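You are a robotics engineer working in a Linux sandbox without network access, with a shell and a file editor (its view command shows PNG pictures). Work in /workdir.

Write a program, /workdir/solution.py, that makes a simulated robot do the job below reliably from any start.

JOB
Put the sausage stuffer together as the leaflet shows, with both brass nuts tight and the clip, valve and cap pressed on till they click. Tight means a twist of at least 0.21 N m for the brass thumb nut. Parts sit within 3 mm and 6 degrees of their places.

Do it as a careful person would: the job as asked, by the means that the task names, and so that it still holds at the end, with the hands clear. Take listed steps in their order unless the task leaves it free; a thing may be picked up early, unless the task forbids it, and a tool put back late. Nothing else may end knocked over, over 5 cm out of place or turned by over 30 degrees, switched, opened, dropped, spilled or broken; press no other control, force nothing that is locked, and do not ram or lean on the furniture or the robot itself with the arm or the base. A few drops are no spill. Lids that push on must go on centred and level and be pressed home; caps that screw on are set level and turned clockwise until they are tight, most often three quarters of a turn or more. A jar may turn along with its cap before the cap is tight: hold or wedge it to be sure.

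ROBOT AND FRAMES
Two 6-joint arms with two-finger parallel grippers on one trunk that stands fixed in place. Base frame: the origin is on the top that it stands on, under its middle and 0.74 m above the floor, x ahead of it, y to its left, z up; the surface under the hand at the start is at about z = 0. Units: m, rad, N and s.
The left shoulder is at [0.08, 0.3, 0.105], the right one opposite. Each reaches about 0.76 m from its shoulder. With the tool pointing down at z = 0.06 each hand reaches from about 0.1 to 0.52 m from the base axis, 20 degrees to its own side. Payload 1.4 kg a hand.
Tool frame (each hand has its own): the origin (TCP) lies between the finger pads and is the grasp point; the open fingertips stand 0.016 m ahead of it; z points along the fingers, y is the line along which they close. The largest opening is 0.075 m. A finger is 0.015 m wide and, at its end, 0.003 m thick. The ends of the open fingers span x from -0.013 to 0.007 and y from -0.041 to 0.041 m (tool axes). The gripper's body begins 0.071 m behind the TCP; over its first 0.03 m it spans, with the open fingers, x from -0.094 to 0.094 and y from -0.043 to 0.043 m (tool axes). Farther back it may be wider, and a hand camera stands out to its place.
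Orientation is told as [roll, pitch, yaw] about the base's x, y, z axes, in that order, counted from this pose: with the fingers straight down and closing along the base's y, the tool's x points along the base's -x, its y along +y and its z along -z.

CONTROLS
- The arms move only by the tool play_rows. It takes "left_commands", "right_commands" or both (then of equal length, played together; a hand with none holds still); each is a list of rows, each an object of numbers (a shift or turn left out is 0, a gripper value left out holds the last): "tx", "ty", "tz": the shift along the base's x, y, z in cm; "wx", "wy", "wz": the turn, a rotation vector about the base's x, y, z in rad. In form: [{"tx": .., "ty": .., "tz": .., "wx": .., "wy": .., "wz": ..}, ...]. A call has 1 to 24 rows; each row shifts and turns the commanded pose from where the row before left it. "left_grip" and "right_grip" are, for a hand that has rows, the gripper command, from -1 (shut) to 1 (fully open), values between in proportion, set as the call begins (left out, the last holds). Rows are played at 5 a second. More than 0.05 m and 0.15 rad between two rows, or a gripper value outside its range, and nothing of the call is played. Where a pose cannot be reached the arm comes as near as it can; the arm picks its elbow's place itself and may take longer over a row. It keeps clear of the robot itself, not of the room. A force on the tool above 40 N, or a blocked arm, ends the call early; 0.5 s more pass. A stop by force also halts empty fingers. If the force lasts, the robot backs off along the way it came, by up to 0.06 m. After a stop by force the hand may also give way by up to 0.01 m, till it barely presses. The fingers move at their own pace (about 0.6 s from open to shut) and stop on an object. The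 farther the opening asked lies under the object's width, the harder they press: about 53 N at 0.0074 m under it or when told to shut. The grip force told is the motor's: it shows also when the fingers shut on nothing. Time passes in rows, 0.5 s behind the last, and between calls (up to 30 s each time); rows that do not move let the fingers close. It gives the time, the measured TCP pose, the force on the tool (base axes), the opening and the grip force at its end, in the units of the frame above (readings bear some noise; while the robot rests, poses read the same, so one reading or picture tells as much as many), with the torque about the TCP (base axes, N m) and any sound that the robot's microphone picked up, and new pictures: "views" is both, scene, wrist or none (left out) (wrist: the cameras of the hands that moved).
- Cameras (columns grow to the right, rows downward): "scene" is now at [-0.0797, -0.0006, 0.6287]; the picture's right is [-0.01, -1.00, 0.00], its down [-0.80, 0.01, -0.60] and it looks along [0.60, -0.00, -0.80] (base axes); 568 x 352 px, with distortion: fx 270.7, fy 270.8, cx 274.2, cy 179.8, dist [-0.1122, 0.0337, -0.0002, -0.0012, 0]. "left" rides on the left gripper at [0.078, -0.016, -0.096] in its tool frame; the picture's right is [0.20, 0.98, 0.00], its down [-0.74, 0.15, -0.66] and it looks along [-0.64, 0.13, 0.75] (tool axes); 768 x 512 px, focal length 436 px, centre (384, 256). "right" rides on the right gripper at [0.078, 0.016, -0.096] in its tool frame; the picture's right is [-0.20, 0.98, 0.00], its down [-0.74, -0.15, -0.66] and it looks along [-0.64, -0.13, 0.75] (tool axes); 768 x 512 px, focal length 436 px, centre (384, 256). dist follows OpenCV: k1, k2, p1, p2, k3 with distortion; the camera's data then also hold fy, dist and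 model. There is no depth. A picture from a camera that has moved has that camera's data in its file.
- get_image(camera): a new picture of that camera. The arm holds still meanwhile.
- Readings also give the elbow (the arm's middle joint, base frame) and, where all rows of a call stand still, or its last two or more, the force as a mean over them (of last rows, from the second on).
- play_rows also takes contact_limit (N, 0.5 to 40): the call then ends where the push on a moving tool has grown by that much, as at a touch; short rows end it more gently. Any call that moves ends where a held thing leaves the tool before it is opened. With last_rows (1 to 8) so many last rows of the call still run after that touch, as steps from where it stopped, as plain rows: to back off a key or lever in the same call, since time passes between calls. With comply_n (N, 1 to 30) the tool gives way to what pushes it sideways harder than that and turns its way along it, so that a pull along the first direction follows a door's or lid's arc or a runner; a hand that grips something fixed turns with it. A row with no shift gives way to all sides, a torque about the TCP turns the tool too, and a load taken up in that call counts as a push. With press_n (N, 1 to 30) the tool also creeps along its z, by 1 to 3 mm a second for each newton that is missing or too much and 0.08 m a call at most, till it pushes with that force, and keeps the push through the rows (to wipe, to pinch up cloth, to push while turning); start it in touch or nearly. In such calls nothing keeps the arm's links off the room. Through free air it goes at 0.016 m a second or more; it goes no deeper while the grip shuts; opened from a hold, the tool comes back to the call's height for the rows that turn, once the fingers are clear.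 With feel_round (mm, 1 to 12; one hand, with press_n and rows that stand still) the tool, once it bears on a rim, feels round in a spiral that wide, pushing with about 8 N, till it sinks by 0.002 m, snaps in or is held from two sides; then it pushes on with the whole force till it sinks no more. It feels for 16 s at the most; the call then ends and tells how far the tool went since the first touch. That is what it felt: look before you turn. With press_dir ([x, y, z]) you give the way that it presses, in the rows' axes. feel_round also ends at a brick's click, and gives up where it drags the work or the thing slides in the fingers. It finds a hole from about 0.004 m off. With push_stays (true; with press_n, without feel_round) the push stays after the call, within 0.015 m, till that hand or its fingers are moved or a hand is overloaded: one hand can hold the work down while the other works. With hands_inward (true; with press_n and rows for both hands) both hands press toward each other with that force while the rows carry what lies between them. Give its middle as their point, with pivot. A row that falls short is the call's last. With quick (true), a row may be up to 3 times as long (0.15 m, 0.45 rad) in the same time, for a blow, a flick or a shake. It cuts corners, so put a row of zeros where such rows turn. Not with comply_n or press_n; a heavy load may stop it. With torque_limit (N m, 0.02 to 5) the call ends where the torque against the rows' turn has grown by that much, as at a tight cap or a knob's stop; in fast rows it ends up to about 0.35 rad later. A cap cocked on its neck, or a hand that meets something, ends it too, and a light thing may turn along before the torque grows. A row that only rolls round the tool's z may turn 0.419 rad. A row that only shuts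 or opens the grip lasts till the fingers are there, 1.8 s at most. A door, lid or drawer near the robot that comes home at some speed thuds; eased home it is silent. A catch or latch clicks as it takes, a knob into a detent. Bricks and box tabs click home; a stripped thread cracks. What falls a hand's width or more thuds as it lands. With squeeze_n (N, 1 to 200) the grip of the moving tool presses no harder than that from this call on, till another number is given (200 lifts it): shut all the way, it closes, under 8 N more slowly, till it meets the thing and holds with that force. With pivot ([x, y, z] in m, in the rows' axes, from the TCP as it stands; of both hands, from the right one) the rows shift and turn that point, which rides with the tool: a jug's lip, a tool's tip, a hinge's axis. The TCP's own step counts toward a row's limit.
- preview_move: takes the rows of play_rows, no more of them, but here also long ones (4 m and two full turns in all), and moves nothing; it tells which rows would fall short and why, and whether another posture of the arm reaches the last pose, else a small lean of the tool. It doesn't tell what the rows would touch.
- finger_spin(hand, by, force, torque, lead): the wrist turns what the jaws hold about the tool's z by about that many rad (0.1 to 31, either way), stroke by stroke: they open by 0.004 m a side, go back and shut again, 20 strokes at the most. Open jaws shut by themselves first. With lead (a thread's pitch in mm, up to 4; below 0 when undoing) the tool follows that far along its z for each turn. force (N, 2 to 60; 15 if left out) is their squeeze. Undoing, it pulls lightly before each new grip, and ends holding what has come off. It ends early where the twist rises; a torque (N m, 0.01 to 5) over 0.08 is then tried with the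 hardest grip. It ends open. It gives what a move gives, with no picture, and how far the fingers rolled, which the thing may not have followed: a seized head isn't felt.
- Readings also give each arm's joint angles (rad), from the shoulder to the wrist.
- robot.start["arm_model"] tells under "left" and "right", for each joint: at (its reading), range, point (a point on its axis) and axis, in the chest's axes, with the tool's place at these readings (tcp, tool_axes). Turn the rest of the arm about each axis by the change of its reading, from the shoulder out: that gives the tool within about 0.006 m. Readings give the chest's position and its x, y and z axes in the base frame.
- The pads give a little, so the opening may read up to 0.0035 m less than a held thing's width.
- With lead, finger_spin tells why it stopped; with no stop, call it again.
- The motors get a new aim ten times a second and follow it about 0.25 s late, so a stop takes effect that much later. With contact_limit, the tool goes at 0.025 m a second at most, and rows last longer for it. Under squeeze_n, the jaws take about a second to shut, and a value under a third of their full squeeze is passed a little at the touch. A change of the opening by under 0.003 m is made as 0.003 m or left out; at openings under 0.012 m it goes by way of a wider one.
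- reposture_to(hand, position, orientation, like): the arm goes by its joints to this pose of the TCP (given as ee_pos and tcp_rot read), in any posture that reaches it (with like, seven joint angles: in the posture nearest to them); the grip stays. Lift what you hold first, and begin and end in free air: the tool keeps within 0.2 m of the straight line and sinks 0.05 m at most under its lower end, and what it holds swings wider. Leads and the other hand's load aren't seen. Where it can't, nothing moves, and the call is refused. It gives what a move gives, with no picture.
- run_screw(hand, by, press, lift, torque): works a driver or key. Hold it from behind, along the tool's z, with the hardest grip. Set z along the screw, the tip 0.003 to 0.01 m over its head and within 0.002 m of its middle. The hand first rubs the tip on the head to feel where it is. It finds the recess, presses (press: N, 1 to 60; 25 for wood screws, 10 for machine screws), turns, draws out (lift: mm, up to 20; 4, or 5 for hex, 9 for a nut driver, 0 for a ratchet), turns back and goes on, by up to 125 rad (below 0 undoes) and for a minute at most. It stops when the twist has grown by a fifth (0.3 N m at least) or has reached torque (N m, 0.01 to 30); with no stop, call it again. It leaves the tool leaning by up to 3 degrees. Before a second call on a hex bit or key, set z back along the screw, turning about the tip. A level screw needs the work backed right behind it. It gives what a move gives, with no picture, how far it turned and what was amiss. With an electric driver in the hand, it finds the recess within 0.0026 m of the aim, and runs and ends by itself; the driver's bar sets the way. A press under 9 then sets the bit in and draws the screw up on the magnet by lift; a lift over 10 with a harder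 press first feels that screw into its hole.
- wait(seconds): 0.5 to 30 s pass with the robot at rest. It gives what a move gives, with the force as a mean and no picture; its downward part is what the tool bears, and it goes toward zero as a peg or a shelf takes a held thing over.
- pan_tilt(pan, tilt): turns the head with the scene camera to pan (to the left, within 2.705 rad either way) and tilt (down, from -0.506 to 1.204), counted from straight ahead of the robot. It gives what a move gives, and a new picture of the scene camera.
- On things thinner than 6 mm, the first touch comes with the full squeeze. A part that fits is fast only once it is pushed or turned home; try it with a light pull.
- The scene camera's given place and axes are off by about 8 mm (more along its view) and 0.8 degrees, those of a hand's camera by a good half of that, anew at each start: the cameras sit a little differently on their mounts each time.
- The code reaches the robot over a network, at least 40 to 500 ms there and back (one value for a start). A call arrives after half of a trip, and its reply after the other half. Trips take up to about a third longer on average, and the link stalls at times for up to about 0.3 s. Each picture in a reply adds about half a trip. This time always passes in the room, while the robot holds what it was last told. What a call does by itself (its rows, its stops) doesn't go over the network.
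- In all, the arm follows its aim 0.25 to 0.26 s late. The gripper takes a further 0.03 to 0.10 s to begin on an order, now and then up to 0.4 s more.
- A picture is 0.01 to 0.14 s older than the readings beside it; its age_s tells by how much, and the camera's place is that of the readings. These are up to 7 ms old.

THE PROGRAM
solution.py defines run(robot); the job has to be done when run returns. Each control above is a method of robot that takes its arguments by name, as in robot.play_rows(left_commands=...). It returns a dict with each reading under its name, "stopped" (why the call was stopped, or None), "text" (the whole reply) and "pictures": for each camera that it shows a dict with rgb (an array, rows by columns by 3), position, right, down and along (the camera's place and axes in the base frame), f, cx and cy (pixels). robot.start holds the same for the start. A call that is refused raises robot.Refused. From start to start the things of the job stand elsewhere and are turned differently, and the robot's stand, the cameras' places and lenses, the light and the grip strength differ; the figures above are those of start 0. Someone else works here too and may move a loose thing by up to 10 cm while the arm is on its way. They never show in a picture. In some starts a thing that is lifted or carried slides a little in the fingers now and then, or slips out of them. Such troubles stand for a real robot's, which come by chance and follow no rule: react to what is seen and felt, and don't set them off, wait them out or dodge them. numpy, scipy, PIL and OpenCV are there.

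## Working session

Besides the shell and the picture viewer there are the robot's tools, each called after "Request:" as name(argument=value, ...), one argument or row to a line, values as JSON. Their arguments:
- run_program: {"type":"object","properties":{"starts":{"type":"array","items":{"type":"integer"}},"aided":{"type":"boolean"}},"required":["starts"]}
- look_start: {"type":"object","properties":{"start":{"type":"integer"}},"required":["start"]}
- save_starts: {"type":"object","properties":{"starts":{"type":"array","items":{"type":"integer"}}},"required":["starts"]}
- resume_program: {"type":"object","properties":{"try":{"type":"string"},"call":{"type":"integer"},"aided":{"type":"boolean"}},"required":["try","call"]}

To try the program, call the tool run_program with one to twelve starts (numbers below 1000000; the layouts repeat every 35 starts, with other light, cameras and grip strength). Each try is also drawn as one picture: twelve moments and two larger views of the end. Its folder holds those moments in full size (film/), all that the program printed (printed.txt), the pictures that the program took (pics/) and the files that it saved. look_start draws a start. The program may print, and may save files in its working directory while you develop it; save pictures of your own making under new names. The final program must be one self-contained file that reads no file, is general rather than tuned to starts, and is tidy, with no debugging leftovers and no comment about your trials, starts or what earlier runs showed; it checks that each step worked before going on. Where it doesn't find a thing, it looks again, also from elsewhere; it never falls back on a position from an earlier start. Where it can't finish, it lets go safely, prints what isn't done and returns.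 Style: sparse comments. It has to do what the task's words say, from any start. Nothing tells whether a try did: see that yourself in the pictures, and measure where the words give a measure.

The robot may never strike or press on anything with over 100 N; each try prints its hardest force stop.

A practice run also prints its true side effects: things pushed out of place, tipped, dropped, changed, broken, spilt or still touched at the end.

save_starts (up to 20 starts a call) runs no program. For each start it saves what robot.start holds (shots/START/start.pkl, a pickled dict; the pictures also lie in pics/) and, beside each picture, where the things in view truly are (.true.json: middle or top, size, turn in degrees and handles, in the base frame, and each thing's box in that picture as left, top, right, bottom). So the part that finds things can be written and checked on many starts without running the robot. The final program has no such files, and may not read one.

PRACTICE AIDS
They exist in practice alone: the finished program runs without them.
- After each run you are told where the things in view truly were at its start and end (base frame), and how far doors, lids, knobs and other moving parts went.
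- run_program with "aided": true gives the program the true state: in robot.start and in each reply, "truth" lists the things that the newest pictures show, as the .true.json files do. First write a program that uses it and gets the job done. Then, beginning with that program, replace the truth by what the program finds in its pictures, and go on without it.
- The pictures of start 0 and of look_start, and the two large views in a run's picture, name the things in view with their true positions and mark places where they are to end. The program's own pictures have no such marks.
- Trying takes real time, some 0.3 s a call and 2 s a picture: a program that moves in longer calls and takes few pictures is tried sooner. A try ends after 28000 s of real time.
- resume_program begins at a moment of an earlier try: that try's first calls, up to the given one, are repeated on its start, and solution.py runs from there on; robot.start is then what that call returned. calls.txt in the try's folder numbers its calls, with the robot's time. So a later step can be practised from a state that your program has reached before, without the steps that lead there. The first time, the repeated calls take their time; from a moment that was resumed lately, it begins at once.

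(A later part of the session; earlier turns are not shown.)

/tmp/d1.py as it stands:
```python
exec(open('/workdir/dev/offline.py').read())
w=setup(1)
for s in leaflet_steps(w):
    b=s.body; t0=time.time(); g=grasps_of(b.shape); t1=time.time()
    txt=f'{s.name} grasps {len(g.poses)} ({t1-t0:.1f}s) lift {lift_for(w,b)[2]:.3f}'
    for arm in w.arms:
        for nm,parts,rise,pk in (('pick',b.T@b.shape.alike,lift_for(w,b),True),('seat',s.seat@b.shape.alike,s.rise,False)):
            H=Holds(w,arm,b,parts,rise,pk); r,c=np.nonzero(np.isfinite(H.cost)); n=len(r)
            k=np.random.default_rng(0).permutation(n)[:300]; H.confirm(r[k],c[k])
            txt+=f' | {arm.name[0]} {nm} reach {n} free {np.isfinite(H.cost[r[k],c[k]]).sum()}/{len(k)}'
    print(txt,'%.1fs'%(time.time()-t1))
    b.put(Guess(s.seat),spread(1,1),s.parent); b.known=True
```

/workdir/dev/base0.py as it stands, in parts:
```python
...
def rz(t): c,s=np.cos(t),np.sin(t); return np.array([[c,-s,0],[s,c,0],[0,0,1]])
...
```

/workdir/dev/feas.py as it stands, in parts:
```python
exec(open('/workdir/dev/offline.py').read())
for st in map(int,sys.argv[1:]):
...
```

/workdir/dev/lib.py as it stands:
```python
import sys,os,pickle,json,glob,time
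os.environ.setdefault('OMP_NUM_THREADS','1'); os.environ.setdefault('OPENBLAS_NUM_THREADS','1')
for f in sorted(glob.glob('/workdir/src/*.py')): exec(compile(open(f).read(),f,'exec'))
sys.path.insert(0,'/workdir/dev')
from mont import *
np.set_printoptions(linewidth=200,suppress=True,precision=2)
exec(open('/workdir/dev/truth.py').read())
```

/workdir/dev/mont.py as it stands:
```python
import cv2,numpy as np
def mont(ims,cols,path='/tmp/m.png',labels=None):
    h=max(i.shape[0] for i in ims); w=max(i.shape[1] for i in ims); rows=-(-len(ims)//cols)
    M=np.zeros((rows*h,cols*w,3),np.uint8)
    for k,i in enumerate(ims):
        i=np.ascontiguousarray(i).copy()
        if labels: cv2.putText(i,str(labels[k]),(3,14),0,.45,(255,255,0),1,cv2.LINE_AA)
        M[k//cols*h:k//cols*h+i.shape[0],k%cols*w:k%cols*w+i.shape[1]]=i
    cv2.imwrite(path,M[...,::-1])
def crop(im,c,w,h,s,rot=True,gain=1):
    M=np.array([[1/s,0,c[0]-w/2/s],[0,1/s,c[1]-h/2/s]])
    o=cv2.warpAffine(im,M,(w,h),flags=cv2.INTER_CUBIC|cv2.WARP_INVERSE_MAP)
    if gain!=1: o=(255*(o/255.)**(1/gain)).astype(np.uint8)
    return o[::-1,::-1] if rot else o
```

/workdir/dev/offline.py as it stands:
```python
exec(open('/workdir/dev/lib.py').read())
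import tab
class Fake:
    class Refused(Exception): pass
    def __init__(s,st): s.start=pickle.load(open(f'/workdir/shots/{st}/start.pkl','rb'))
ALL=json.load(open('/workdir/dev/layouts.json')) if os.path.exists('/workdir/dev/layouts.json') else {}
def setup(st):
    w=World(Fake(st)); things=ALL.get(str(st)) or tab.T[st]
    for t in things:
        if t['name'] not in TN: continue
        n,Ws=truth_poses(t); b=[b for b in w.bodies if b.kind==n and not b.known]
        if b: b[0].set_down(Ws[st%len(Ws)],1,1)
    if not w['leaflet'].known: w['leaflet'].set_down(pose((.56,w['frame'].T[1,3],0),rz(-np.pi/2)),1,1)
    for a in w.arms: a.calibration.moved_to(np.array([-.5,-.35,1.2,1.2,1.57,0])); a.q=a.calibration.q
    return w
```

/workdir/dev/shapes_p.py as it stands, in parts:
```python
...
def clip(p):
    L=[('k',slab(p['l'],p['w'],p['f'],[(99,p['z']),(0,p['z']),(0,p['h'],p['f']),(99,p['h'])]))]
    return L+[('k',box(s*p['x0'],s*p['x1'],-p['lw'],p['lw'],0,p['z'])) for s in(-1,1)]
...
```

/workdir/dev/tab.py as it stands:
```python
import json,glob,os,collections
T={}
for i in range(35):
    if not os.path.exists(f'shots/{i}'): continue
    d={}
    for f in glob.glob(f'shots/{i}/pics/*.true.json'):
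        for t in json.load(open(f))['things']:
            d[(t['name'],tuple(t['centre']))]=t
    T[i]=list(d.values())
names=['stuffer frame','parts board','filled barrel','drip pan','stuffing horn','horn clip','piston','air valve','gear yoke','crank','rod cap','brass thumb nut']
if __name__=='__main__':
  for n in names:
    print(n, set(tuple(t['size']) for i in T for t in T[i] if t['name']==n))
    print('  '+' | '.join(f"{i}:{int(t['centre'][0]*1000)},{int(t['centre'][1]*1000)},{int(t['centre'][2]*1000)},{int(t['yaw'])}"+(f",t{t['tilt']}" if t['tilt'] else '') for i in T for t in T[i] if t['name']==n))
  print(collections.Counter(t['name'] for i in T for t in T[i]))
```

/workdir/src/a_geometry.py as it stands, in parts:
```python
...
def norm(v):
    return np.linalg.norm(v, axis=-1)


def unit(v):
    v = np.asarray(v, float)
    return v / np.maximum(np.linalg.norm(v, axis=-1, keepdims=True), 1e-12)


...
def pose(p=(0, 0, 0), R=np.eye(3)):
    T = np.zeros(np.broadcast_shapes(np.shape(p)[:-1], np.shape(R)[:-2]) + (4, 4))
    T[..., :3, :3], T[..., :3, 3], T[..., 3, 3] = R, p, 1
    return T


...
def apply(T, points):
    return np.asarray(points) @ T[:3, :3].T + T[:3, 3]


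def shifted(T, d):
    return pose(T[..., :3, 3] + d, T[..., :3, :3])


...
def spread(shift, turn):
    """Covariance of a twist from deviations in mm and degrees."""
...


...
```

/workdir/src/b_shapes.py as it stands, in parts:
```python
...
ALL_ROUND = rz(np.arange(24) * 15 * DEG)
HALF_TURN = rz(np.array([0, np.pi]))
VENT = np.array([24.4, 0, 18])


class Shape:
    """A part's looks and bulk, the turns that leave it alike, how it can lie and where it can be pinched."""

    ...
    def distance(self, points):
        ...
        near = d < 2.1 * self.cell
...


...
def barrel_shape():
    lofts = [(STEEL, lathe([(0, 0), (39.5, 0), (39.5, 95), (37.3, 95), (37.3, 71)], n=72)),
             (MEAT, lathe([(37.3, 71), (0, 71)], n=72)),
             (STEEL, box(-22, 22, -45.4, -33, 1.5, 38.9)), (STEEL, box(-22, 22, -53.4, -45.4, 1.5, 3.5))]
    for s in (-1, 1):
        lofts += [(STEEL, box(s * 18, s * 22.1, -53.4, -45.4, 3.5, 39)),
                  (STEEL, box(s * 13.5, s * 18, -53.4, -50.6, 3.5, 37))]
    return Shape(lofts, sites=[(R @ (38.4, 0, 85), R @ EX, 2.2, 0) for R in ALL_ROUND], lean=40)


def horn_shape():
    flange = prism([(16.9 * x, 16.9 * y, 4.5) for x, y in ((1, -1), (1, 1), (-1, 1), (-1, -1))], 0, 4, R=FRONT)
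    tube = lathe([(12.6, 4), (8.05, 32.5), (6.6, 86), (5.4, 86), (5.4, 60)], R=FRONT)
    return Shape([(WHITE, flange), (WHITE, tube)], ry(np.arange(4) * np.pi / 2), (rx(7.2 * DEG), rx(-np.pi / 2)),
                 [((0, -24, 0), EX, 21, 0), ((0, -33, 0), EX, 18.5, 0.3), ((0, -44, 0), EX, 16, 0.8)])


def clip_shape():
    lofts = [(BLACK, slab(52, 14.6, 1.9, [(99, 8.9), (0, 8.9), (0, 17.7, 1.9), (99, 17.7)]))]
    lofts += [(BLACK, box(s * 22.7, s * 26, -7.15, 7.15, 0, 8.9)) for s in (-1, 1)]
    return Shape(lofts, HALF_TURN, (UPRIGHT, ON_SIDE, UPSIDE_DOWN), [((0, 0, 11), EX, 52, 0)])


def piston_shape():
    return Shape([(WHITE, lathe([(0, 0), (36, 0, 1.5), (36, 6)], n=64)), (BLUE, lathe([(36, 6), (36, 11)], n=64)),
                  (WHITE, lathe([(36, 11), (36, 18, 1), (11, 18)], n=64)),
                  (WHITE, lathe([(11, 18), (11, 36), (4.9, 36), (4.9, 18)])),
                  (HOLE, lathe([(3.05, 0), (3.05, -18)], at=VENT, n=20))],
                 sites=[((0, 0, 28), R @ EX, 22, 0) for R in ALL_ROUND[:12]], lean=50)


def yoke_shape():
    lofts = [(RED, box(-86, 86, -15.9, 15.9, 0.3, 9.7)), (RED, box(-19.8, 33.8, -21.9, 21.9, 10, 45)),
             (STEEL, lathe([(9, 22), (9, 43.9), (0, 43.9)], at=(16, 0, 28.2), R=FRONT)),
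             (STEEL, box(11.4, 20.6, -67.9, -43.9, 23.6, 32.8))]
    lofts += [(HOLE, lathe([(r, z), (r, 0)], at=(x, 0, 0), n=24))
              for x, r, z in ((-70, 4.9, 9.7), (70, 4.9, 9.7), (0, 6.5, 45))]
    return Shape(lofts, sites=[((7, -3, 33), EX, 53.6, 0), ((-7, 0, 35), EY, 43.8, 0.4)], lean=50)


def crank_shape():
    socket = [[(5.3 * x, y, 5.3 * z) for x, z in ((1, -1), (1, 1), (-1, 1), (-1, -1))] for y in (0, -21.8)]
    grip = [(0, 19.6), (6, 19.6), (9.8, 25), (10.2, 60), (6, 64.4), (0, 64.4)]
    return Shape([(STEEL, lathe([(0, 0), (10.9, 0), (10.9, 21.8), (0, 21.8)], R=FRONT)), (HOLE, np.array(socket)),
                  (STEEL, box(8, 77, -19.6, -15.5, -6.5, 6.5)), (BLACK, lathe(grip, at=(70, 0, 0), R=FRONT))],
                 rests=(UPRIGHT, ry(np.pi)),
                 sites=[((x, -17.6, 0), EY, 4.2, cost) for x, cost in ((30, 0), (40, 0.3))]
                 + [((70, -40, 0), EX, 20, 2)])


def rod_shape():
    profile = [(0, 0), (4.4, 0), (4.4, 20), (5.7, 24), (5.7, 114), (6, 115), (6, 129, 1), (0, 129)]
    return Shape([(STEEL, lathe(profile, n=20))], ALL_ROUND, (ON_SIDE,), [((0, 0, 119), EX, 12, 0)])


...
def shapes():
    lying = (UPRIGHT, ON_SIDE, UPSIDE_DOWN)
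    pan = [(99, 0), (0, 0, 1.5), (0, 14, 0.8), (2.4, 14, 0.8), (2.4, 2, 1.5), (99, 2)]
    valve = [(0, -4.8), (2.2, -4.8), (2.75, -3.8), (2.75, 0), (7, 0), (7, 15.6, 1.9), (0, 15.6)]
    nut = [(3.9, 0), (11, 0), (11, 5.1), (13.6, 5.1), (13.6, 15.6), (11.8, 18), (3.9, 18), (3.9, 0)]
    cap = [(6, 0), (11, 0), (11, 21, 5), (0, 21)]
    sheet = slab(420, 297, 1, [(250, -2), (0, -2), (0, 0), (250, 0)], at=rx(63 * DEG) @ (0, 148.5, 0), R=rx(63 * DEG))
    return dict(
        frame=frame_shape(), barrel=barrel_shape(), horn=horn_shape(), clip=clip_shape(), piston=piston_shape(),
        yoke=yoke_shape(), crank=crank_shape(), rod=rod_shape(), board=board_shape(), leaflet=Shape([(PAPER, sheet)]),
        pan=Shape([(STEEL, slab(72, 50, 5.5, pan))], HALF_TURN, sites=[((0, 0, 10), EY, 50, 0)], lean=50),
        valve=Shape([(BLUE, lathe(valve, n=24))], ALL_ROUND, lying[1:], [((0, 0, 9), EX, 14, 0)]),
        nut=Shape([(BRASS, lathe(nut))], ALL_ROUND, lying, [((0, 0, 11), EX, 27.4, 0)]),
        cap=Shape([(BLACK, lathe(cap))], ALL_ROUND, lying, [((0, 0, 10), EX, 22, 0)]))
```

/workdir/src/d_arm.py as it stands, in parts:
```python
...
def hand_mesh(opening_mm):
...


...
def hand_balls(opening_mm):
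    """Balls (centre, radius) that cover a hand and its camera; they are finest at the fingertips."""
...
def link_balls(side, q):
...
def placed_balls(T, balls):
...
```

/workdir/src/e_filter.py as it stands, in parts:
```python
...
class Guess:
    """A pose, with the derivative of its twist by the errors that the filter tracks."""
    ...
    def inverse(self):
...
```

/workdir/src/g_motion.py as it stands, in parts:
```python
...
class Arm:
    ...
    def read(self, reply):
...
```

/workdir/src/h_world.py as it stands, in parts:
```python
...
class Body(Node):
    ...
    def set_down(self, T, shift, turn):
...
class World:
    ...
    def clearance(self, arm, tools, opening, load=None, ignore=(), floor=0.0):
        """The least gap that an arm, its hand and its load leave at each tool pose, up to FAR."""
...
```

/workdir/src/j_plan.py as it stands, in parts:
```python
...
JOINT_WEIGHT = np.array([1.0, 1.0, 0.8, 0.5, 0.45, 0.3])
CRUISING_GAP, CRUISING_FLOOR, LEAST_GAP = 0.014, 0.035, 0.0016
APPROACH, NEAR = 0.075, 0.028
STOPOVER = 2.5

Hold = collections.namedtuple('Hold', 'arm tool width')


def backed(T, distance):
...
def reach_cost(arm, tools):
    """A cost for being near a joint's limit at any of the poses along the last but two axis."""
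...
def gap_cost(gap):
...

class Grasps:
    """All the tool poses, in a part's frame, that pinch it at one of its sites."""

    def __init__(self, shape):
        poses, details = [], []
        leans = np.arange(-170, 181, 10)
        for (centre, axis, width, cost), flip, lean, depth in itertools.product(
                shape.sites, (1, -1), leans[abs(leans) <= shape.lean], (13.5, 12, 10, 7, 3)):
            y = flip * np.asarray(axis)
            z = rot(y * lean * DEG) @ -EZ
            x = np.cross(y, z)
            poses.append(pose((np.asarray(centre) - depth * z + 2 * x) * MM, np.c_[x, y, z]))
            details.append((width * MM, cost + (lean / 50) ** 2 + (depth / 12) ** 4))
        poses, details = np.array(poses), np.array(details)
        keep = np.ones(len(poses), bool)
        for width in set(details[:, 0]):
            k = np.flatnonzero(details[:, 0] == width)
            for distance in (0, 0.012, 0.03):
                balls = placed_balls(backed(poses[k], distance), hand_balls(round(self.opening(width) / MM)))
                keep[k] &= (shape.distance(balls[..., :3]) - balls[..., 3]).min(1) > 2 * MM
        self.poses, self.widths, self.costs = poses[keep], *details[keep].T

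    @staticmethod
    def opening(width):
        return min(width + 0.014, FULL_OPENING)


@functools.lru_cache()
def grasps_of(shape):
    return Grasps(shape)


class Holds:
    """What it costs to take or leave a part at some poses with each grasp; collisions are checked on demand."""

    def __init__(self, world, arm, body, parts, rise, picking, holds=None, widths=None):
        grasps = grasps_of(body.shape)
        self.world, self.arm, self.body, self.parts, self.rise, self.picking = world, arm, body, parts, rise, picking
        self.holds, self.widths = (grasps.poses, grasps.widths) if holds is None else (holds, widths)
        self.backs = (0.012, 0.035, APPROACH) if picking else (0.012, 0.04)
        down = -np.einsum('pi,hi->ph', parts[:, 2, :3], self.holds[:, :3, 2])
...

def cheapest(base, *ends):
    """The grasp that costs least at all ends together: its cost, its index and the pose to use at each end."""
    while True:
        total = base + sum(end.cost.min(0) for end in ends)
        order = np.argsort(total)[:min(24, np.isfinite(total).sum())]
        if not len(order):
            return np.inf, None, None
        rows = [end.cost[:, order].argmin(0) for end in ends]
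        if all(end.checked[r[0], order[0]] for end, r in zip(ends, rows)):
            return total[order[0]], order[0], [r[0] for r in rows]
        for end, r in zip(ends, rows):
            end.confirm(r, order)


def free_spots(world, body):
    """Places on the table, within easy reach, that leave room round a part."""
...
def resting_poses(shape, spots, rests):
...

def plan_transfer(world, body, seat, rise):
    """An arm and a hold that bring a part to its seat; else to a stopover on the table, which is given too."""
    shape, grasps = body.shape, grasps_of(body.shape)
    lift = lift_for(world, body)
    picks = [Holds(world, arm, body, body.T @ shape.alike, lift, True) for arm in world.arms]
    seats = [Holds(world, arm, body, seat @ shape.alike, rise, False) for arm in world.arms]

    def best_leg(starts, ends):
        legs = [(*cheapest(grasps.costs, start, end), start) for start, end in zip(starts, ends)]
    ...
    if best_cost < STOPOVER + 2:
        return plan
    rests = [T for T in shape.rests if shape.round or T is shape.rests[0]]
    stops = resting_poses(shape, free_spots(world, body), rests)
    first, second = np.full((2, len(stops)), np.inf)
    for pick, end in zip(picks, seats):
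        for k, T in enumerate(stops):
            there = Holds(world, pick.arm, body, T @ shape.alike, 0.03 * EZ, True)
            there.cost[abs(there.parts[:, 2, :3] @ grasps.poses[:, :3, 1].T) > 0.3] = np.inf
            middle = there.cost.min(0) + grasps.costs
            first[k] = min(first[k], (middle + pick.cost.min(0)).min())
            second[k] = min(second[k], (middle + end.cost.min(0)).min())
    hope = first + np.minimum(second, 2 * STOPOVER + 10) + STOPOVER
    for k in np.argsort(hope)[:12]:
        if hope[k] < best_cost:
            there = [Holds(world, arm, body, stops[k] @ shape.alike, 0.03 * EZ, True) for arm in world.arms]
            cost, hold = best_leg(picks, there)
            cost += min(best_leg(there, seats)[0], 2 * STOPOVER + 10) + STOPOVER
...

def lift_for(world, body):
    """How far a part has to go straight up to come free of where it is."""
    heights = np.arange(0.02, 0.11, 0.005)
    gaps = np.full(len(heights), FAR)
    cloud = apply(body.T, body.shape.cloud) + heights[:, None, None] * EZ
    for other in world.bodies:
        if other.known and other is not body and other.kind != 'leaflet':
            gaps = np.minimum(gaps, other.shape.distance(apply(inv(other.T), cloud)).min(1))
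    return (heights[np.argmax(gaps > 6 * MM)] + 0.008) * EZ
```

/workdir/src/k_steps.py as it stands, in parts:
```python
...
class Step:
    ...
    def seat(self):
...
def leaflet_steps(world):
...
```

```bash
cd /workdir; cat >> dev/truth.py <<'E'
def why(w,arm,T,opening,ignore=()):
    balls=np.r_[placed_balls(T,hand_balls(round(opening/MM))),link_balls(arm.side,inverse(arm.side,T))[2:]]
    d={'floor':(balls[:,2]-balls[:,3]).min()}
    for b in w.bodies:
        if b.known and b not in ignore:
            g=b.shape.distance(apply(inv(b.T),balls[:,:3]))-balls[:,3]; d[b.kind+str(w.bodies.index(b))]=g.min()
    k=sorted(d,key=d.get)[:2]; return ' '.join('%s %.1f'%(n,d[n]/MM) for n in k)+' all %.1f'%(w.clearance(arm,T[None],opening,ignore=ignore)[0]/MM)
COL={RED:(190,50,40),STEEL:(170,170,175),MEAT:(200,110,100),WHITE:(240,240,240),BLUE:(50,90,220),BRASS:(200,160,40),BLACK:(60,60,60),WOOD:(210,170,110),PAPER:(230,230,230),HOLE:(20,20,20)}
def render(items,eye,at,size=(500,400),f=700):
    z=unit(np.subtract(at,eye)); x=unit(np.cross(z,EZ+1e-3*EX)); C=inv(pose(eye,np.c_[x,np.cross(z,x),z]))
    im=np.full((size[1],size[0],3),120,np.uint8); zb=np.full(size[::-1],9.)
    for m,T in items:
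        M=C@T; q=apply(M,m.quads); n=m.normals@M[:3,:3].T
        for Q,N,c in zip(q,n,m.colours):
            if (Q[:,2]<.02).any() or N@Q[0]>=0: continue
            px=Q[:,:2]/Q[:,2:]*f+np.array(size)/2; lo=np.clip(np.floor(px.min(0)).astype(int),0,size); hi=np.clip(np.ceil(px.max(0)).astype(int)+1,0,size)
            if (hi<=lo).any(): continue
            mk=np.zeros((hi-lo)[::-1],np.uint8); cv2.fillConvexPoly(mk,((px-lo)*8).round().astype(np.int32),1,8,3)
            yy,xx=np.nonzero(mk); yy+=lo[1]; xx+=lo[0]
            d=(N@Q[0])/np.minimum(N[0]*(xx-size[0]/2)/f+N[1]*(yy-size[1]/2)/f+N[2],-1e-6); k=d<zb[yy,xx]
            zb[yy[k],xx[k]]=d[k]; im[yy[k],xx[k]]=np.array(COL[c])*(.55+.45*abs(N@unit((.3,-.6,-.7))))
    return im
def scene(w): return [(b.shape.mesh,b.T) for b in w.bodies if b.known]
E
cat > /tmp/d3.py <<'E'
exec(open('/workdir/dev/offline.py').read())
w=setup(1); S=leaflet_steps(w); ims=[render(scene(w),(0,0,.7),(.3,0,0),(700,500),450)]
def probe(b,parts,rise,pk,arm):
    H=Holds(w,arm,b,parts,rise,pk); r,c=np.nonzero(np.isfinite(H.cost)); g=grasps_of(b.shape)
    T=parts[r]@g.poses[c]; op=Grasps.opening(g.widths[0]) if pk else g.widths[0]+.006
    gap=w.clearance(arm,T,op,ignore=(b,))
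    for k in np.argsort(-gap)[:4]: print(b.kind,pk,'tilt %.0f'%np.degrees(np.arccos(-T[k,2,2])),why(w,arm,T[k],op,(b,)))
    return T[np.argmax(gap)],op
b=w['pan']; probe(b,b.T@b.shape.alike,.028*EZ,True,w.arms[0])
b=w['valve']; print(b.T); probe(b,b.T@b.shape.alike,.028*EZ,True,w.arms[0]);probe(b,b.T@b.shape.alike,.028*EZ,True,w.arms[1])
for s in S[:5]: s.body.put(Guess(s.seat),spread(1,1),s.parent)
s=S[5]; T,op=probe(b,s.seat@b.shape.alike,s.rise,False,w.arms[0]); b.put(Guess(s.seat),spread(1,1),s.parent)
p=s.seat[:3,3]; ims.append(render(scene(w)+[(hand_mesh(20),T)],p+.25*T[:3,1]+(0,0,.05),p,(700,500),900))
mont(ims,2)
E
python3 /tmp/d3.py
```

```text
pan True tilt 30 barrel3 -14.4 leaflet1 -6.4 all -14.4
pan True tilt 30 barrel3 -14.4 leaflet1 -6.4 all -14.4
pan True tilt 30 barrel3 -14.4 leaflet1 -6.4 all -14.4
pan True tilt 30 barrel3 -14.4 leaflet1 -6.4 all -14.4
[[-0.75 -0.    0.66  0.35]
 [ 0.66 -0.    0.75 -0.13]
 [ 0.    1.    0.    0.01]
 [ 0.    0.    0.    1.  ]]
valve True tilt 15 floor 0.4 rod10 11.0 all 0.4
valve True tilt 15 floor 0.4 rod10 11.0 all 0.4
valve True tilt 15 floor 0.3 piston5 30.0 all 0.3
valve True tilt 15 floor 0.3 piston5 30.0 all 0.3
valve True tilt 20 floor 1.9 rod10 8.8 all 1.9
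valve True tilt 20 floor 1.9 rod10 8.8 all 1.9
valve True tilt 30 floor 0.8 rod10 20.5 all 0.8
valve True tilt 30 floor 0.8 rod10 20.5 all 0.8
valve False tilt 20 piston5 0.8 barrel3 3.1 all 0.8
valve False tilt 20 piston5 0.8 barrel3 3.1 all 0.8
valve False tilt 20 piston5 0.7 barrel3 1.5 all 0.7
valve False tilt 20 piston5 0.7 barrel3 1.5 all 0.7
```

View /tmp/m.png

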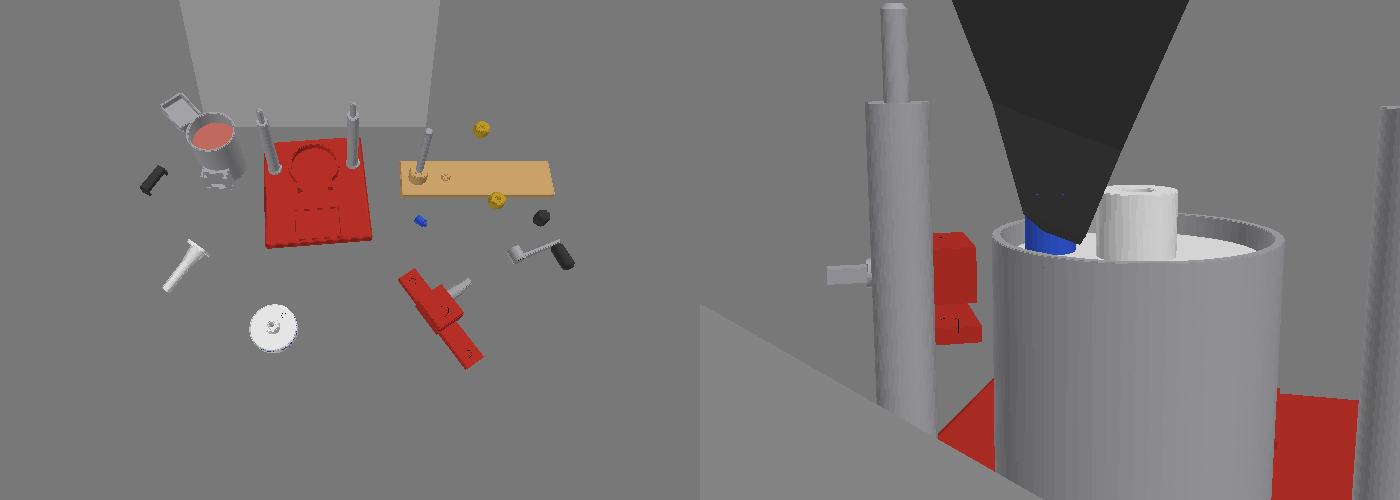

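```bash
cd /workdir; python3 - <<'E'
p='src/b_shapes.py'; s=open(p).read()
s=s.replace("""VENT = np.array([24.4, 0, 18])
""","""VENT = np.array([24.4, 0, 18])

# Where to pinch a part (mm): the middle, the closing axis, the width, and half the faces' length and height
Site = collections.namedtuple('Site', 'centre axis width half_length half_height cost', defaults=[0])
""")
s=s.replace("sites=[(R @ (38.4, 0, 85), R @ EX, 2.2, 0) for R in ALL_ROUND], lean=40)","sites=[Site(R @ (38.4, 0, 85), R @ EX, 2.2, 1, 10) for R in ALL_ROUND], lean=40)")
s=s.replace("[((0, -24, 0), EX, 21, 0), ((0, -33, 0), EX, 18.5, 0.3), ((0, -44, 0), EX, 16, 0.8)])","[Site((0, -24, 0), EX, 21, 8, 0, 0.4), Site((0, -44, 0), EX, 16, 10, 0)])")
s=s.replace("[((0, 0, 11), EX, 52, 0)])","[Site((0, 0, 9), EX, 52, 6, 8)])")
s=s.replace("sites=[((0, 0, 28), R @ EX, 22, 0) for R in ALL_ROUND[:12]], lean=50)","sites=[Site((0, 0, 28), R @ EX, 22, 0, 8) for R in ALL_ROUND[:12]], lean=50)")
s=s.replace("sites=[((7, -3, 33), EX, 53.6, 0), ((-7, 0, 35), EY, 43.8, 0.4)], lean=50)","lean=60, sites=[Site((7, -3, 33), EX, 53.6, 10, 12), Site((-5, 0, 35), EY, 43.8, 10, 10, 0.4)])")
s=s.replace("""sites=[((x, -17.6, 0), EY, 4.2, cost) for x, cost in ((30, 0), (40, 0.3))]
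                 + [((70, -40, 0), EX, 20, 2)])""","""sites=[Site((33, -17.6, 0), EY, 4.2, 12, 6.5), Site((70, -42, 0), EX, 20, 14, 0, 2)])""")
s=s.replace("[((0, 0, 119), EX, 12, 0)])","[Site((0, 0, 120), EX, 12, 0, 8)])")
s=s.replace("HALF_TURN, sites=[((0, 0, 10), EY, 50, 0)], lean=50),","""HALF_TURN, lean=60,
                  sites=[Site((0, 0, 8), EY, 50, 12, 6), Site((34.8, 0, 8), EX, 2.4, 8, 6, 1),
                         Site((0, 23.8, 8), EY, 2.4, 12, 6, 1), Site((-34.8, 0, 8), EX, 2.4, 8, 6, 1),
                         Site((0, -23.8, 8), EY, 2.4, 12, 6, 1)]),""")
s=s.replace("[((0, 0, 9), EX, 14, 0)])","[Site((0, 0, 7.5), EX, 14, 0, 7)])")
s=s.replace("[((0, 0, 11), EX, 27.4, 0)])","[Site((0, 0, 10.4), EX, 27.4, 0, 5.3)])")
s=s.replace("[((0, 0, 10), EX, 22, 0)])","[Site((0, 0, 8.5), EX, 22, 0, 8.5)])")
open(p,'w').write(s)

p='src/j_plan.py'; s=open(p).read()
a=s.index("class Grasps:"); b=s.index("def cheapest(")
s=s[:a]+'''class Grasps:
    """All the tool poses, in a part's frame, that pinch it at one of its sites."""

    def __init__(self, shape):
        poses, details = [], []
        leans = np.arange(-170, 181, 10) if shape.mesh.radius > 0.013 else np.arange(-175, 181, 5)
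        offsets = np.array(list(itertools.product((-5, -1, 3), (5, 9, 12, 14.5, 17))))
        for site, flip, lean in itertools.product(shape.sites, (1, -1)[:1 + (len(shape.alike) == 1)],
                                                  leans[abs(leans) <= shape.lean]):
            y = flip * np.asarray(site.axis)
            z = rot(y * lean * DEG) @ -EZ
            x = np.cross(y, z)
            face = np.array([u * site.half_length * np.cross(y, EZ) + v * site.half_height * EZ
                             for u in np.linspace(-1, 1, 9) for v in np.linspace(-1, 1, 9)]) @ np.c_[x, z]
            kept = []
            for offset in offsets:
                depth = np.minimum(face + offset - PAD_CORNERS[0], PAD_CORNERS[1] - face - offset).min(1)
                touch = face[depth > 1.5]
                if len(touch) and np.ptp(touch, axis=0).max() > 3:
                    weak = np.maximum(1 - norm(np.ptp(touch, axis=0)) / 14, 0) + np.maximum(1 - depth.max() / 6, 0)
                    kept.append((2 * weak ** 2 + 0.03 * abs(offset[0] + 1) + 0.02 * abs(offset[1] - 6), *offset))
            for cost, across, along in kept:
                poses.append(pose((site.centre - across * x - along * z) * MM, np.c_[x, y, z]))
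                details.append((site.width * MM, site.cost + cost + (lean / 50) ** 2))
        poses, details = np.array(poses), np.array(details)
        keep = np.ones(len(poses), bool)
        for width, distance in itertools.product(set(details[:, 0]), (0, 0.012, 0.03)):
            k = np.flatnonzero(keep & (details[:, 0] == width))
            balls = placed_balls(backed(poses[k], distance), hand_balls(round(self.opening(width) / MM)))
            keep[k] = (shape.distance(balls[..., :3]) - balls[..., 3]).min(1) > 2 * MM
        self.poses, self.widths, self.costs = poses[keep], *details[keep].T

    @staticmethod
    def opening(width):
        return min(width + 0.014, FULL_OPENING)


@functools.lru_cache()
def grasps_of(shape):
    return Grasps(shape)


class Holds:
    """What it costs to take or leave a part at some poses with each grasp; collisions are checked on demand."""

    def __init__(self, world, arm, body, parts, rise, picking, holds=None, widths=None, ignore=()):
        grasps = grasps_of(body.shape)
        self.world, self.arm, self.parts, self.rise, self.picking = world, arm, parts, rise, picking
        self.holds, self.widths = (grasps.poses, grasps.widths) if holds is None else (holds, widths)
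        self.backs, self.ignore = (0.012, 0.035, APPROACH) if picking else (0.012, 0.04), (body, *ignore)
        upward = np.einsum('pi,hij->phj', parts[:, 2, :3], self.holds[:, :3]) + parts[:, None, 2, 3:] * (0, 0, 0, 1)
        lowest = (upward[..., [0, 2, 3]] @ HAND_CORNERS.T).min(-1) - abs(upward[..., 1]) * (self.widths / 2 + 0.008)
        self.cost, self.checked = np.full(lowest.shape, np.inf), np.zeros(lowest.shape, bool)
        rows, columns = np.nonzero((upward[..., 2] < -0.15) & (lowest > LEAST_GAP))
        tools = parts[rows] @ self.holds[columns]
        stations = np.stack([tools, shifted(tools, rise), backed(tools, self.backs[-1])], 1)
        self.cost[rows, columns] = reach_cost(arm, stations) + 0.5 * (1 + upward[rows, columns, 2])

    def confirm(self, rows, columns):
        fresh = ~self.checked[rows, columns]
        for width in set(self.widths[columns[fresh]]):
            k = fresh & (self.widths[columns] == width)
            tools = self.parts[rows[k]] @ self.holds[columns[k]]
            opening = Grasps.opening(width) if self.picking else width + RELEASE
            stations = [(backed(tools, d), opening) for d in (0, *self.backs)]
            stations += [(shifted(tools, t * self.rise), width) for t in (0.5, 1)]
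            gap = np.full(len(tools), FAR)
            for poses, jaws in stations:
                left = gap > LEAST_GAP
                if left.any():
                    gap[left] = np.minimum(gap[left], self.world.clearance(self.arm, poses[left], jaws,
                                                                           ignore=self.ignore))
            self.cost[rows[k], columns[k]] += gap_cost(gap)
        self.checked[rows, columns] = True


'''+s[b:]
s=s.replace("""STOPOVER = 2.5
""","""STOPOVER, RELEASE = 2.5, 0.005
PAD_CORNERS = np.array([(-9, -14), (7, 15.5)])
HAND_CORNERS = np.array([(-0.008, 0.016, 1), (0.007, 0.016, 1), (-0.066, -0.059, 1), (-0.098, -0.067, 1),
                         (0.092, -0.086, 1)])
""")
s=s.replace("""            there.cost[abs(there.parts[:, 2, :3] @ grasps.poses[:, :3, 1].T) > 0.3] = np.inf
""","")
open(p,'w').write(s)
E
python3 /tmp/d1.py
```

```text
drip pan grasps 363 (0.3s) lift 0.028 | l pick reach 61 free 14/61 | l seat reach 228 free 127/228 | r pick reach 0 free 0/0 | r seat reach 162 free 90/162 1.0s
barrel grasps 2680 (2.6s) lift 0.028 | l pick reach 490 free 218/300 | l seat reach 447 free 162/300 | r pick reach 0 free 0/0 | r seat reach 140 free 71/140 1.8s
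horn grasps 479 (0.3s) lift 0.028 | l pick reach 74 free 39/74 | l seat reach 135 free 54/135 | r pick reach 0 free 0/0 | r seat reach 111 free 54/111 0.7s
clip grasps 540 (0.2s) lift 0.028 | l pick reach 72 free 72/72 | l seat reach 94 free 58/94 | r pick reach 0 free 0/0 | r seat reach 79 free 58/79 0.7s
piston grasps 2118 (1.4s) lift 0.028 | l pick reach 1147 free 241/300 | l seat reach 267 free 126/267 | r pick reach 585 free 241/300 | r seat reach 74 free 26/74 2.3s
valve grasps 856 (0.3s) lift 0.028 | l pick reach 0 free 0/0 | l seat reach 1539 free 1/300 | r pick reach 19 free 6/19 | r seat reach 1095 free 0/300 0.7s
yoke grasps 616 (0.3s) lift 0.028 | l pick reach 131 free 129/131 | l seat reach 106 free 106/106 | r pick reach 296 free 244/296 | r seat reach 35 free 35/35 1.8s
first nut grasps 386 (0.1s) lift 0.028 | l pick reach 0 free 0/0 | l seat reach 677 free 115/300 | r pick reach 311 free 218/300 | r seat reach 263 free 38/263 1.7s
second nut grasps 386 (0.0s) lift 0.028 | l pick reach 39 free 6/39 | l seat reach 481 free 32/300 | r pick reach 1097 free 62/300 | r seat reach 513 free 82/300 1.3s
rod grasps 310 (0.1s) lift 0.038 | l pick reach 383 free 183/300 | l seat reach 279 free 279/279 | r pick reach 703 free 300/300 | r seat reach 182 free 182/182 3.3s
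cap grasps 440 (0.1s) lift 0.028 | l pick reach 0 free 0/0 | l seat reach 416 free 300/300 | r pick reach 899 free 292/300 | r seat reach 278 free 278/278 2.6s
crank grasps 935 (0.7s) lift 0.028 | l pick reach 4 free 4/4 | l seat reach 88 free 62/88 | r pick reach 140 free 140/140 | r seat reach 100 free 100/100 1.0s
```

```bash
cd /workdir; cat > /tmp/d4.py <<'E'
exec(open('/workdir/dev/offline.py').read())
w=setup(1); S=leaflet_steps(w)
for s in S[:5]: s.body.put(Guess(s.seat),spread(1,1),s.parent)
s=S[5]; b=s.body; g=grasps_of(b.shape)
lean=np.round(np.degrees(np.arctan2(g.poses[:,1,2],-g.poses[:,2,2]))).astype(int)
lying=b.shape.rests[0]
def low(P,H):
    return (placed_balls(P@H,hand_balls(28))@[0,0,1,-1]).min(-1)
for L in range(-65,66,5):
    k=np.flatnonzero(lean==L)
    if not len(k): continue
    pick=np.maximum(low(lying,g.poses[k]),low(lying@pose(R=rz(np.pi)),g.poses[k]))
    if pick.max()>.001: k=k[pick>.001]; pick=pick[pick>.001]
    row=[]; best=(-9,)
    for A in b.shape.alike:
        balls=placed_balls(s.seat@A@g.poses[k],hand_balls(19))
        gap=np.min([(w[n].shape.distance(apply(inv(w[n].T),balls[...,:3]))-balls[...,3]).min(1) for n in ('frame','barrel','piston')],0)
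        row.append(gap.max()); j=gap.argmax(); best=max(best,(gap[j],pick[j],g.costs[k[j]]))
    print('%4d n%2d pick %5.1f cost %.1f'%(L,len(k),best[1]/MM,best[2]),' '.join('%2d'%max(round(x/MM),-9) for x in row))
E
python3 /tmp/d4.py
```

```text
 -65 n 3 pick   1.4 cost 3.8  0  0  0 -4 -6 -8 -5 -5 -5 -5  0  0  0  0  0  0 -1 -1 -5 -1 -1  0  0  0
 -60 n 2 pick   2.5 cost 3.8  0  0  0 -5 -6 -7 -4 -4 -5 -5  0  0  0  0  0  0 -1 -3 -5 -1 -1  0  1  0
 -55 n 1 pick   2.0 cost 3.4  0  0  0 -5 -2 -8 -5 -8 -4 -5  0  0  0  0  0  0 -1 -3 -6 -2 -1  0  0  0
 -50 n 1 pick   1.5 cost 3.0  0  0  0 -5  0 -9 -8 -9 -1 -5  0  0  1  0  0  0 -2 -3 -6 -1 -1 -3  0  0
 -45 n11 pick  -5.3 cost 1.9  1  0  0  0  0 -8 -7 -9  0  0  0  0  1  1  0  0 -3 -3 -4 -2 -4 -1  1  1
 -40 n11 pick -16.3 cost 1.7  1  0  0  1  0 -3 -1 -3  0  0  0  0  1  1  0 -2 -3 -3 -4 -2 -4 -1  0  1
 -35 n11 pick -27.5 cost 1.6  1  0  0  0  0 -2 -4 -3  0  0  0  0  1  1  0 -4 -3 -4 -4 -3 -4 -2  0  1
 -30 n13 pick -37.5 cost 2.7  1  0  0  1  0  0  0 -2  1  1  0  0  1  1  1 -1 -4 -3 -3 -3 -2 -1  1  1
 -25 n14 pick -49.7 cost 1.3  1  0  0  1  1  2  4  2  1  1  0  1  1  1  0 -1 -1  2  2  1 -1 -2  1  1
 -20 n15 pick -59.3 cost 2.1  1  0  1  1  2  5  6  5  2  1  0  0  1  1  0  0  1  2  5  1  1 -1  0  1
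 -15 n15 pick -65.8 cost 1.8  1  1  1  0  3  5  6  5  3  1  1  0  1  1  0  1  1  2  4  2  1  1  0  1
 -10 n15 pick -75.4 cost 1.7  1  0  0  1  1  3  6  3  1  1  1  0  1  1  0  1  1  2  3  2  1  1  1  1
  -5 n15 pick -84.5 cost 1.6  1  0  0  2  1  2  6  1  1  2  0  0  1  1  0  0  2  2  4  2  2  1  0  1
   0 n15 pick -89.0 cost 2.7  1  1  1  3  0  1  6 -1  0  3  1  1  1  1  1  1  1  3  3  3  1  1  1  1
   5 n15 pick -85.7 cost 1.8  1  1  1  1  0 -1  5 -1  0  2  1  0  1  1  0  0  1  2  3  2  1  1  0  1
  10 n15 pick -74.4 cost 1.9  1  1  1  0 -1 -1  3  0 -1  1  1  1  1  1  0  0  0  1  4  1 -2  0  0  1
  15 n15 pick -62.9 cost 2.0  1  0  0  1 -1 -1 -1 -1 -1  1  0  0  1  1  0 -3 -2  0  1  1 -5 -3  0  1
  20 n15 pick -51.0 cost 2.1  1  1  0  0 -1 -1 -4 -1 -1  0  0  1  1  1  0  0 -1 -4 -3 -4 -5 -3  0  1
  25 n14 pick -38.8 cost 2.4  1  0  0 -2 -1 -1 -1 -1 -1 -4  0  1  1  0  0  0 -2 -4 -4 -4 -5 -3  0  1
  30 n13 pick -26.4 cost 2.7  1  1  1 -1 -2 -1 -2 -1 -1 -2  0  1  1  0  0  0 -5 -6 -5 -5 -5 -5  0  0
  35 n11 pick -15.3 cost 1.6  1  0  0 -3 -4 -1 -2 -2 -3 -2  0  0  1  0  0 -4 -5 -5 -6 -4 -5 -4  0  0
  40 n 1 pick   1.5 cost 3.1  0  0  0 -2 -5 -4 -5 -4 -6 -2  0  0  0  0  0 -6 -6 -6 -6 -6 -5 -5  0  0
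  45 n 1 pick   2.0 cost 3.2  0  0  0 -1 -3 -5 -5 -5 -3 -1  0  0  0 -2 -1 -6 -6 -6 -6 -6 -5 -5 -1 -1
  50 n 1 pick   1.3 cost 3.0  0  0  0  0 -1 -3 -5 -4 -2 -1  0  0  0 -1 -1 -6 -6 -6 -6 -6 -6 -4 -1 -2
  55 n 1 pick   1.7 cost 3.4 -1  0  0 -1 -1 -1 -2 -1 -1 -1  0  0  0 -1 -1 -6 -6 -6 -6 -6 -6 -5 -1 -2
  60 n 2 pick   2.0 cost 3.9 -2  0  0 -1 -1 -1 -1 -1 -1  0  0  0 -1 -2 -1 -6 -6 -8 -6 -8 -6 -5 -1 -1
  65 n 2 pick   2.1 cost 4.1 -1  0  0  0 -2 -1 -1 -1 -1  0  0  0 -1 -1 -2 -5 -6 -8 -8 -9 -6 -5 -1 -2
```

```bash
cd /workdir; python3 - <<'E'
p='src/j_plan.py'; s=open(p).read()
s=s.replace("""        leans = np.arange(-170, 181, 10) if shape.mesh.radius > 0.013 else np.arange(-175, 181, 5)
        offsets = np.array(list(itertools.product((-5, -1, 3), (5, 9, 12, 14.5, 17))))
""","""        leans, offsets = np.arange(-170, 181, 10), list(itertools.product((-5, -1, 3), (5, 9, 12, 14.5, 17)))
        if shape.mesh.radius < 0.013:
            offsets = list(itertools.product(np.arange(-7, 6, 1.5), np.arange(9, 18, 1.5)))
""")
s=s.replace("0.014, 0.035, 0.0016","0.014, 0.035, 0.0012").replace("2.5, 0.005\n","2.5, 0.003\n")
s=s.replace("""            kept = []
""","")
s=s.replace("""                    kept.append((2 * weak ** 2 + 0.03 * abs(offset[0] + 1) + 0.02 * abs(offset[1] - 6), *offset))
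            for cost, across, along in kept:
                poses.append(pose((site.centre - across * x - along * z) * MM, np.c_[x, y, z]))
                details.append((site.width * MM, site.cost + cost + (lean / 50) ** 2))
""","""                    cost = site.cost + 2 * weak ** 2 + (lean / 50) ** 2 + 0.02 * norm(np.subtract(offset, (-1, 6)))
                    poses.append(pose((site.centre - np.c_[x, z] @ offset) * MM, np.c_[x, y, z]))
                    details.append((site.width * MM, cost))
""")
open(p,'w').write(s)
E
sed -i 's/hand_balls(19)/hand_balls(17)/' /tmp/d4.py; python3 /tmp/d4.py;  python3 -c "
exec(open('/workdir/dev/lib.py').read())
for k,s in shapes().items(): print(k,s.mesh.radius)"
```

```text
 -60 n12 pick   2.2 cost 4.4  1  1  1 -4 -4 -6 -4 -4 -4 -5  0  1  1  1  0  0 -1 -3 -5 -1 -1  0  0  0
 -50 n 6 pick   1.9 cost 3.1  0  1  0 -5  0 -9 -8 -9 -1 -5  0  1  1  0  0  0 -1 -2 -5 -1 -1 -2  0  0
 -40 n37 pick -17.5 cost 1.7  2  1  1  1  1 -3 -1 -3  1  1  1  1  2  2  1 -2 -3 -3 -4 -2 -4  0  1  2
 -30 n47 pick -38.2 cost 2.2  2  1  1  1  2  0  0 -2  2  1  1  1  2  2  1 -1 -3 -2 -1 -3 -2 -1  1  2
 -20 n49 pick -57.2 cost 1.7  2  1  1  2  4  6  6  5  4  2  1  1  2  2  0  0  1  3  5  3  1  0  1  2
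 -10 n51 pick -75.5 cost 1.4  2  1  2  3  2  4  6  4  2  3  2  1  2  2  0  1  1  2  4  2  1  1  1  2
   0 n54 pick -91.5 cost 1.3  2  2  2  2  0  0  5  0  0  2  2  1  2  2  1  1  2  2  4  2  2  1  1  2
  10 n51 pick -76.5 cost 3.2  2  1  1  0  0 -1  3 -1 -1  1  1  1  2  2  1  0  1  2  4  1 -1  0  1  2
  20 n49 pick -51.6 cost 1.7  2  1  1  0 -1 -1 -4 -1 -1  0  0  1  2  2  0  0 -1 -3 -3 -3 -5 -3  0  2
  30 n48 pick -28.4 cost 2.2  2  1  1 -1 -2 -1 -1 -1 -2 -1  0  2  2  1  0  0 -5 -5 -5 -4 -5 -4  1  1
  40 n 3 pick   1.6 cost 3.2  0  0  0 -2 -5 -3 -5 -3 -4 -1  0  0  0  0  0 -5 -6 -6 -6 -6 -5 -5  0  0
  50 n 5 pick   1.7 cost 3.1  0  0  0  0 -1 -3 -4 -4 -1  0  0  0  0 -2 -1 -6 -6 -6 -6 -6 -5 -4 -1 -1
  60 n10 pick   1.9 cost 4.4 -1  0  0  0 -1 -1 -1 -1 -1  0  0  0  0 -1 -1 -6 -6 -6 -6 -6 -6 -5 -1 -1
frame 0.1589694275639187
barrel 0.06897537604101917
horn 0.04831638231490433
clip 0.028380362929321393
piston 0.03973348965293635
yoke 0.09696416863976094
crank 0.05578209838290417
rod 0.06469397267133933
board 0.14006422419733028
leaflet 0.2567998134734525
pan 0.04205002021402606
valve 0.011600021551704117
nut 0.015118478759451957
cap 0.01520923732473131
```

```bash
cd /workdir; python3 - <<'E'
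p='src/j_plan.py'; s=open(p).read()
a=s.index("def plan_transfer("); b=s.index("def lift_for(")
s=s[:a]+'''def best_leg(body, starts, ends):
    """The cost of the best way to carry a part from one set of poses to another, and the hold for it."""
    grasps = grasps_of(body.shape)
    legs = [(*cheapest(grasps.costs, start, end), start) for start, end in zip(starts, ends)]
    cost, grasp, rows, start = min(legs, key=lambda leg: leg[0])
    if grasp is None:
        return np.inf, None
    return cost, Hold(start.arm, body.shape.alike[rows[0]] @ grasps.poses[grasp], grasps.widths[grasp])


def holds_at(world, body, T, rise, picking, ignore=()):
    return [Holds(world, arm, body, T @ body.shape.alike, rise, picking, ignore=ignore) for arm in world.arms]


def plan_stopover(world, body, picks, seats, limit):
    """The cheapest move to a free place on the table, counting the way on to the seats if any are given."""
    shape, costs = body.shape, grasps_of(body.shape).costs
    stops = resting_poses(shape, free_spots(world, body), shape.rests if shape.round else shape.rests[:1])
    holds = [holds_at(world, body, T, 0.03 * EZ, True) for T in stops]

    def hope(there):
        first, second = (min((costs + a.cost.min(0) + b.cost.min(0)).min() for a, b in zip(there, ends))
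                         for ends in (picks, seats or there))
        return STOPOVER + first + min(second, DEAD_END)

    move, hopes = None, np.array([hope(there) for there in holds])
    for _ in range(25):
        if not len(hopes) or hopes.min() >= limit:
            break
        k = hopes.argmin()
        cost, hold = best_leg(body, picks, holds[k])
        cost += STOPOVER + min(best_leg(body, holds[k], seats or holds[k])[0], DEAD_END)
        if cost < limit:
            limit, move = cost, Move(body, hold, stops[k])
        hopes = np.array([hope(there) if old < limit else old for old, there in zip(hopes, holds)])
        hopes[k] = np.inf
    return move


def plan_move(world, body, seat, rise):
    """The next move toward seating a part: straight there, by way of the table, or clearing away a neighbour."""
    lift = lift_for(world, body)
    picks, seats = holds_at(world, body, body.T, lift, True), holds_at(world, body, seat, rise, False)
    cost, hold = best_leg(body, picks, seats)
    move = Move(body, hold, None) if hold else None
    if best_leg(body, picks, picks)[1]:
        least = best_leg(body, seats, seats)[0]
        if cost > least + STOPOVER:
            move = plan_stopover(world, body, picks, seats, cost) or move
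        return move
    loose = [other for other in world.bodies if other.known and other.shape.sites and not other.fitted
             and other is not body]
    loose.sort(key=lambda other: norm(other.middle - body.middle) - other.shape.mesh.radius)
    for count in (1, 2):
        for others in itertools.combinations(loose[:4], count):
            picks = holds_at(world, body, body.T, lift, True, others)
            if best_leg(body, picks, picks)[1]:
                for other in others:
                    move = move or plan_stopover(world, other, holds_at(world, other, other.T, lift_for(world, other),
                                                                        True), None, np.inf)
            if move:
                return move
    return None


'''+s[b:]
s=s.replace("STOPOVER, RELEASE = 2.5, 0.003","STOPOVER, DEAD_END, RELEASE = 2.5, 25, 0.003")
s=s.replace("""Hold = collections.namedtuple('Hold', 'arm tool width')
""","""Hold = collections.namedtuple('Hold', 'arm tool width')
Move = collections.namedtuple('Move', 'body hold stopover')
""")
s=s.replace("""            gap = np.full(len(tools), FAR)
            for poses, jaws in stations:
                left = gap > LEAST_GAP
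                if left.any():
                    gap[left] = np.minimum(gap[left], self.world.clearance(self.arm, poses[left], jaws,
                                                                           ignore=self.ignore))
""","""            gap, bonus = np.full(len(tools), FAR), 0 if self.picking else 0.7 * MM
            for poses, jaws in stations:
                left = gap > LEAST_GAP
                if left.any():
                    gap[left] = np.minimum(gap[left], bonus + self.world.clearance(self.arm, poses[left], jaws,
                                                                                   ignore=self.ignore))
""")
open(p,'w').write(s)
E
cat > dev/feas.py <<'E'
exec(open('/workdir/dev/offline.py').read())
for st in map(int,sys.argv[1:]):
    if st==28: continue
    w=setup(st); out=[]; t0=time.time()
    for s in leaflet_steps(w):
        b=s.body; txt=s.name.split()[-1][:4]; t1=time.time()
        if not b.known: txt+='?'
        else:
          for hop in range(4):
            m=plan_move(w,b,s.seat,s.rise)
            if m is None: txt+=':FAIL'; break
            txt+=':'+('' if m.body is b else m.body.kind+'-')+m.hold.arm.name[0].upper()+'%d'%(np.degrees(np.arccos(-m.hold.tool[2,2]))+.5)
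            if m.stopover is None: break
            m.body.set_down(m.stopover,1,1); txt+='>'
        if time.time()-t1>8: txt+='(%ds)'%(time.time()-t1)
        out.append(txt); b.put(Guess(s.seat),spread(1,1),s.parent); b.known=b.fitted=True
    print(st,' '.join(out),'%.0fs'%(time.time()-t0),flush=True)
E
(timeout 500 python3 dev/feas.py 0 1 2 3 4 5 > /tmp/f1.txt 2>&1 &  timeout 500 python3 dev/feas.py 6 7 8 9 10 11 > /tmp/f2.txt 2>&1; wait); cat /tmp/f1.txt /tmp/f2.txt
```

```text
0 pan:R10 barr:L20 horn:L40>:L10 clip:L10 pist:L20 valv:R80>:R50(14s) yoke:L30 nut:R30 nut:L30 rod:L50 cap:L40 cran:R0>:R0>:R0>:R0>(11s) 44s
1 pan:L30 barr:L20 horn:L20 clip:L30 pist:L20 valv:R110>:L50(19s) yoke:R0>:L40 nut:R50 nut:R40 rod:L50 cap:R50 cran:R30 31s
2 pan:L0 barr:L20 horn:FAIL clip:L0>:L30 pist:L20 valv:R50 yoke:L30 nut:L30 nut:L30 rod:L50 cap:R50 cran:R0>:R40 23s
3 pan:L0 barr:L30 horn:L20 clip:R30 pist:L30 valv:R80>:R50(24s) yoke:R60 nut:L30 nut:R30 rod:L50 cap:R50 cran:R40 36s
4 pan:R10 barr:L20 horn:L20 clip:L30 pist:L30 valv:R90>:R50(21s) yoke:R0>:R40 nut:L40 nut:R30 rod:R50 cap:L40 cran:R0>:R40 34s
5 pan:R0 barr:L30 horn:R40 clip:L30 pist:L40 valv:R80>:R50(20s) yoke:L50 nut:R30 nut:R30 rod:R50 cap:R40 cran:R0>:R30 31s
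6 pan:L0 barr:L20 horn:L30 clip? pist:L20>:L20 valv:R50 yoke:R10>:L30 nut:R30>:L20(10s) nut:R40 rod:L40 cap:L40 cran:R10>:R40 43s
7 pan:L10 barr:L20 horn:L40 clip:L30 pist:FAIL valv:R140>:L130>:L50(34s) yoke:L40 nut:R40 nut:R30 rod:R50 cap:L40 cran:R0>:R40 55s
8 pan:L0 barr:L20 horn? clip:L30 pist:L20 valv:R70(9s) yoke:R0>:L30 nut:L20 nut:R40 rod:L50 cap:R20>:L40(12s) cran:R0>:R40 36s
9 pan:R0 barr:L30 horn:L40 clip:R40 pist:L40>:R30 valv:R90>:R50(21s) yoke:L50 nut:R40 nut:R30 rod:R50 cap:R40 cran:R30 30s
10 pan:L10 barr:R30 horn:L40 clip:L30 pist:L30 valv:R50 yoke:R0>:R30 nut:R30 nut:R20 rod:R50 cap:R40 cran? 16s
11 pan:L0 barr:L20 horn:L20 clip:L30 pist:L20 valv:R90>:R50(19s) yoke:L50 nut:R50 nut:R30 rod:L50 cap:L40 cran:R0>:R40 32s
```

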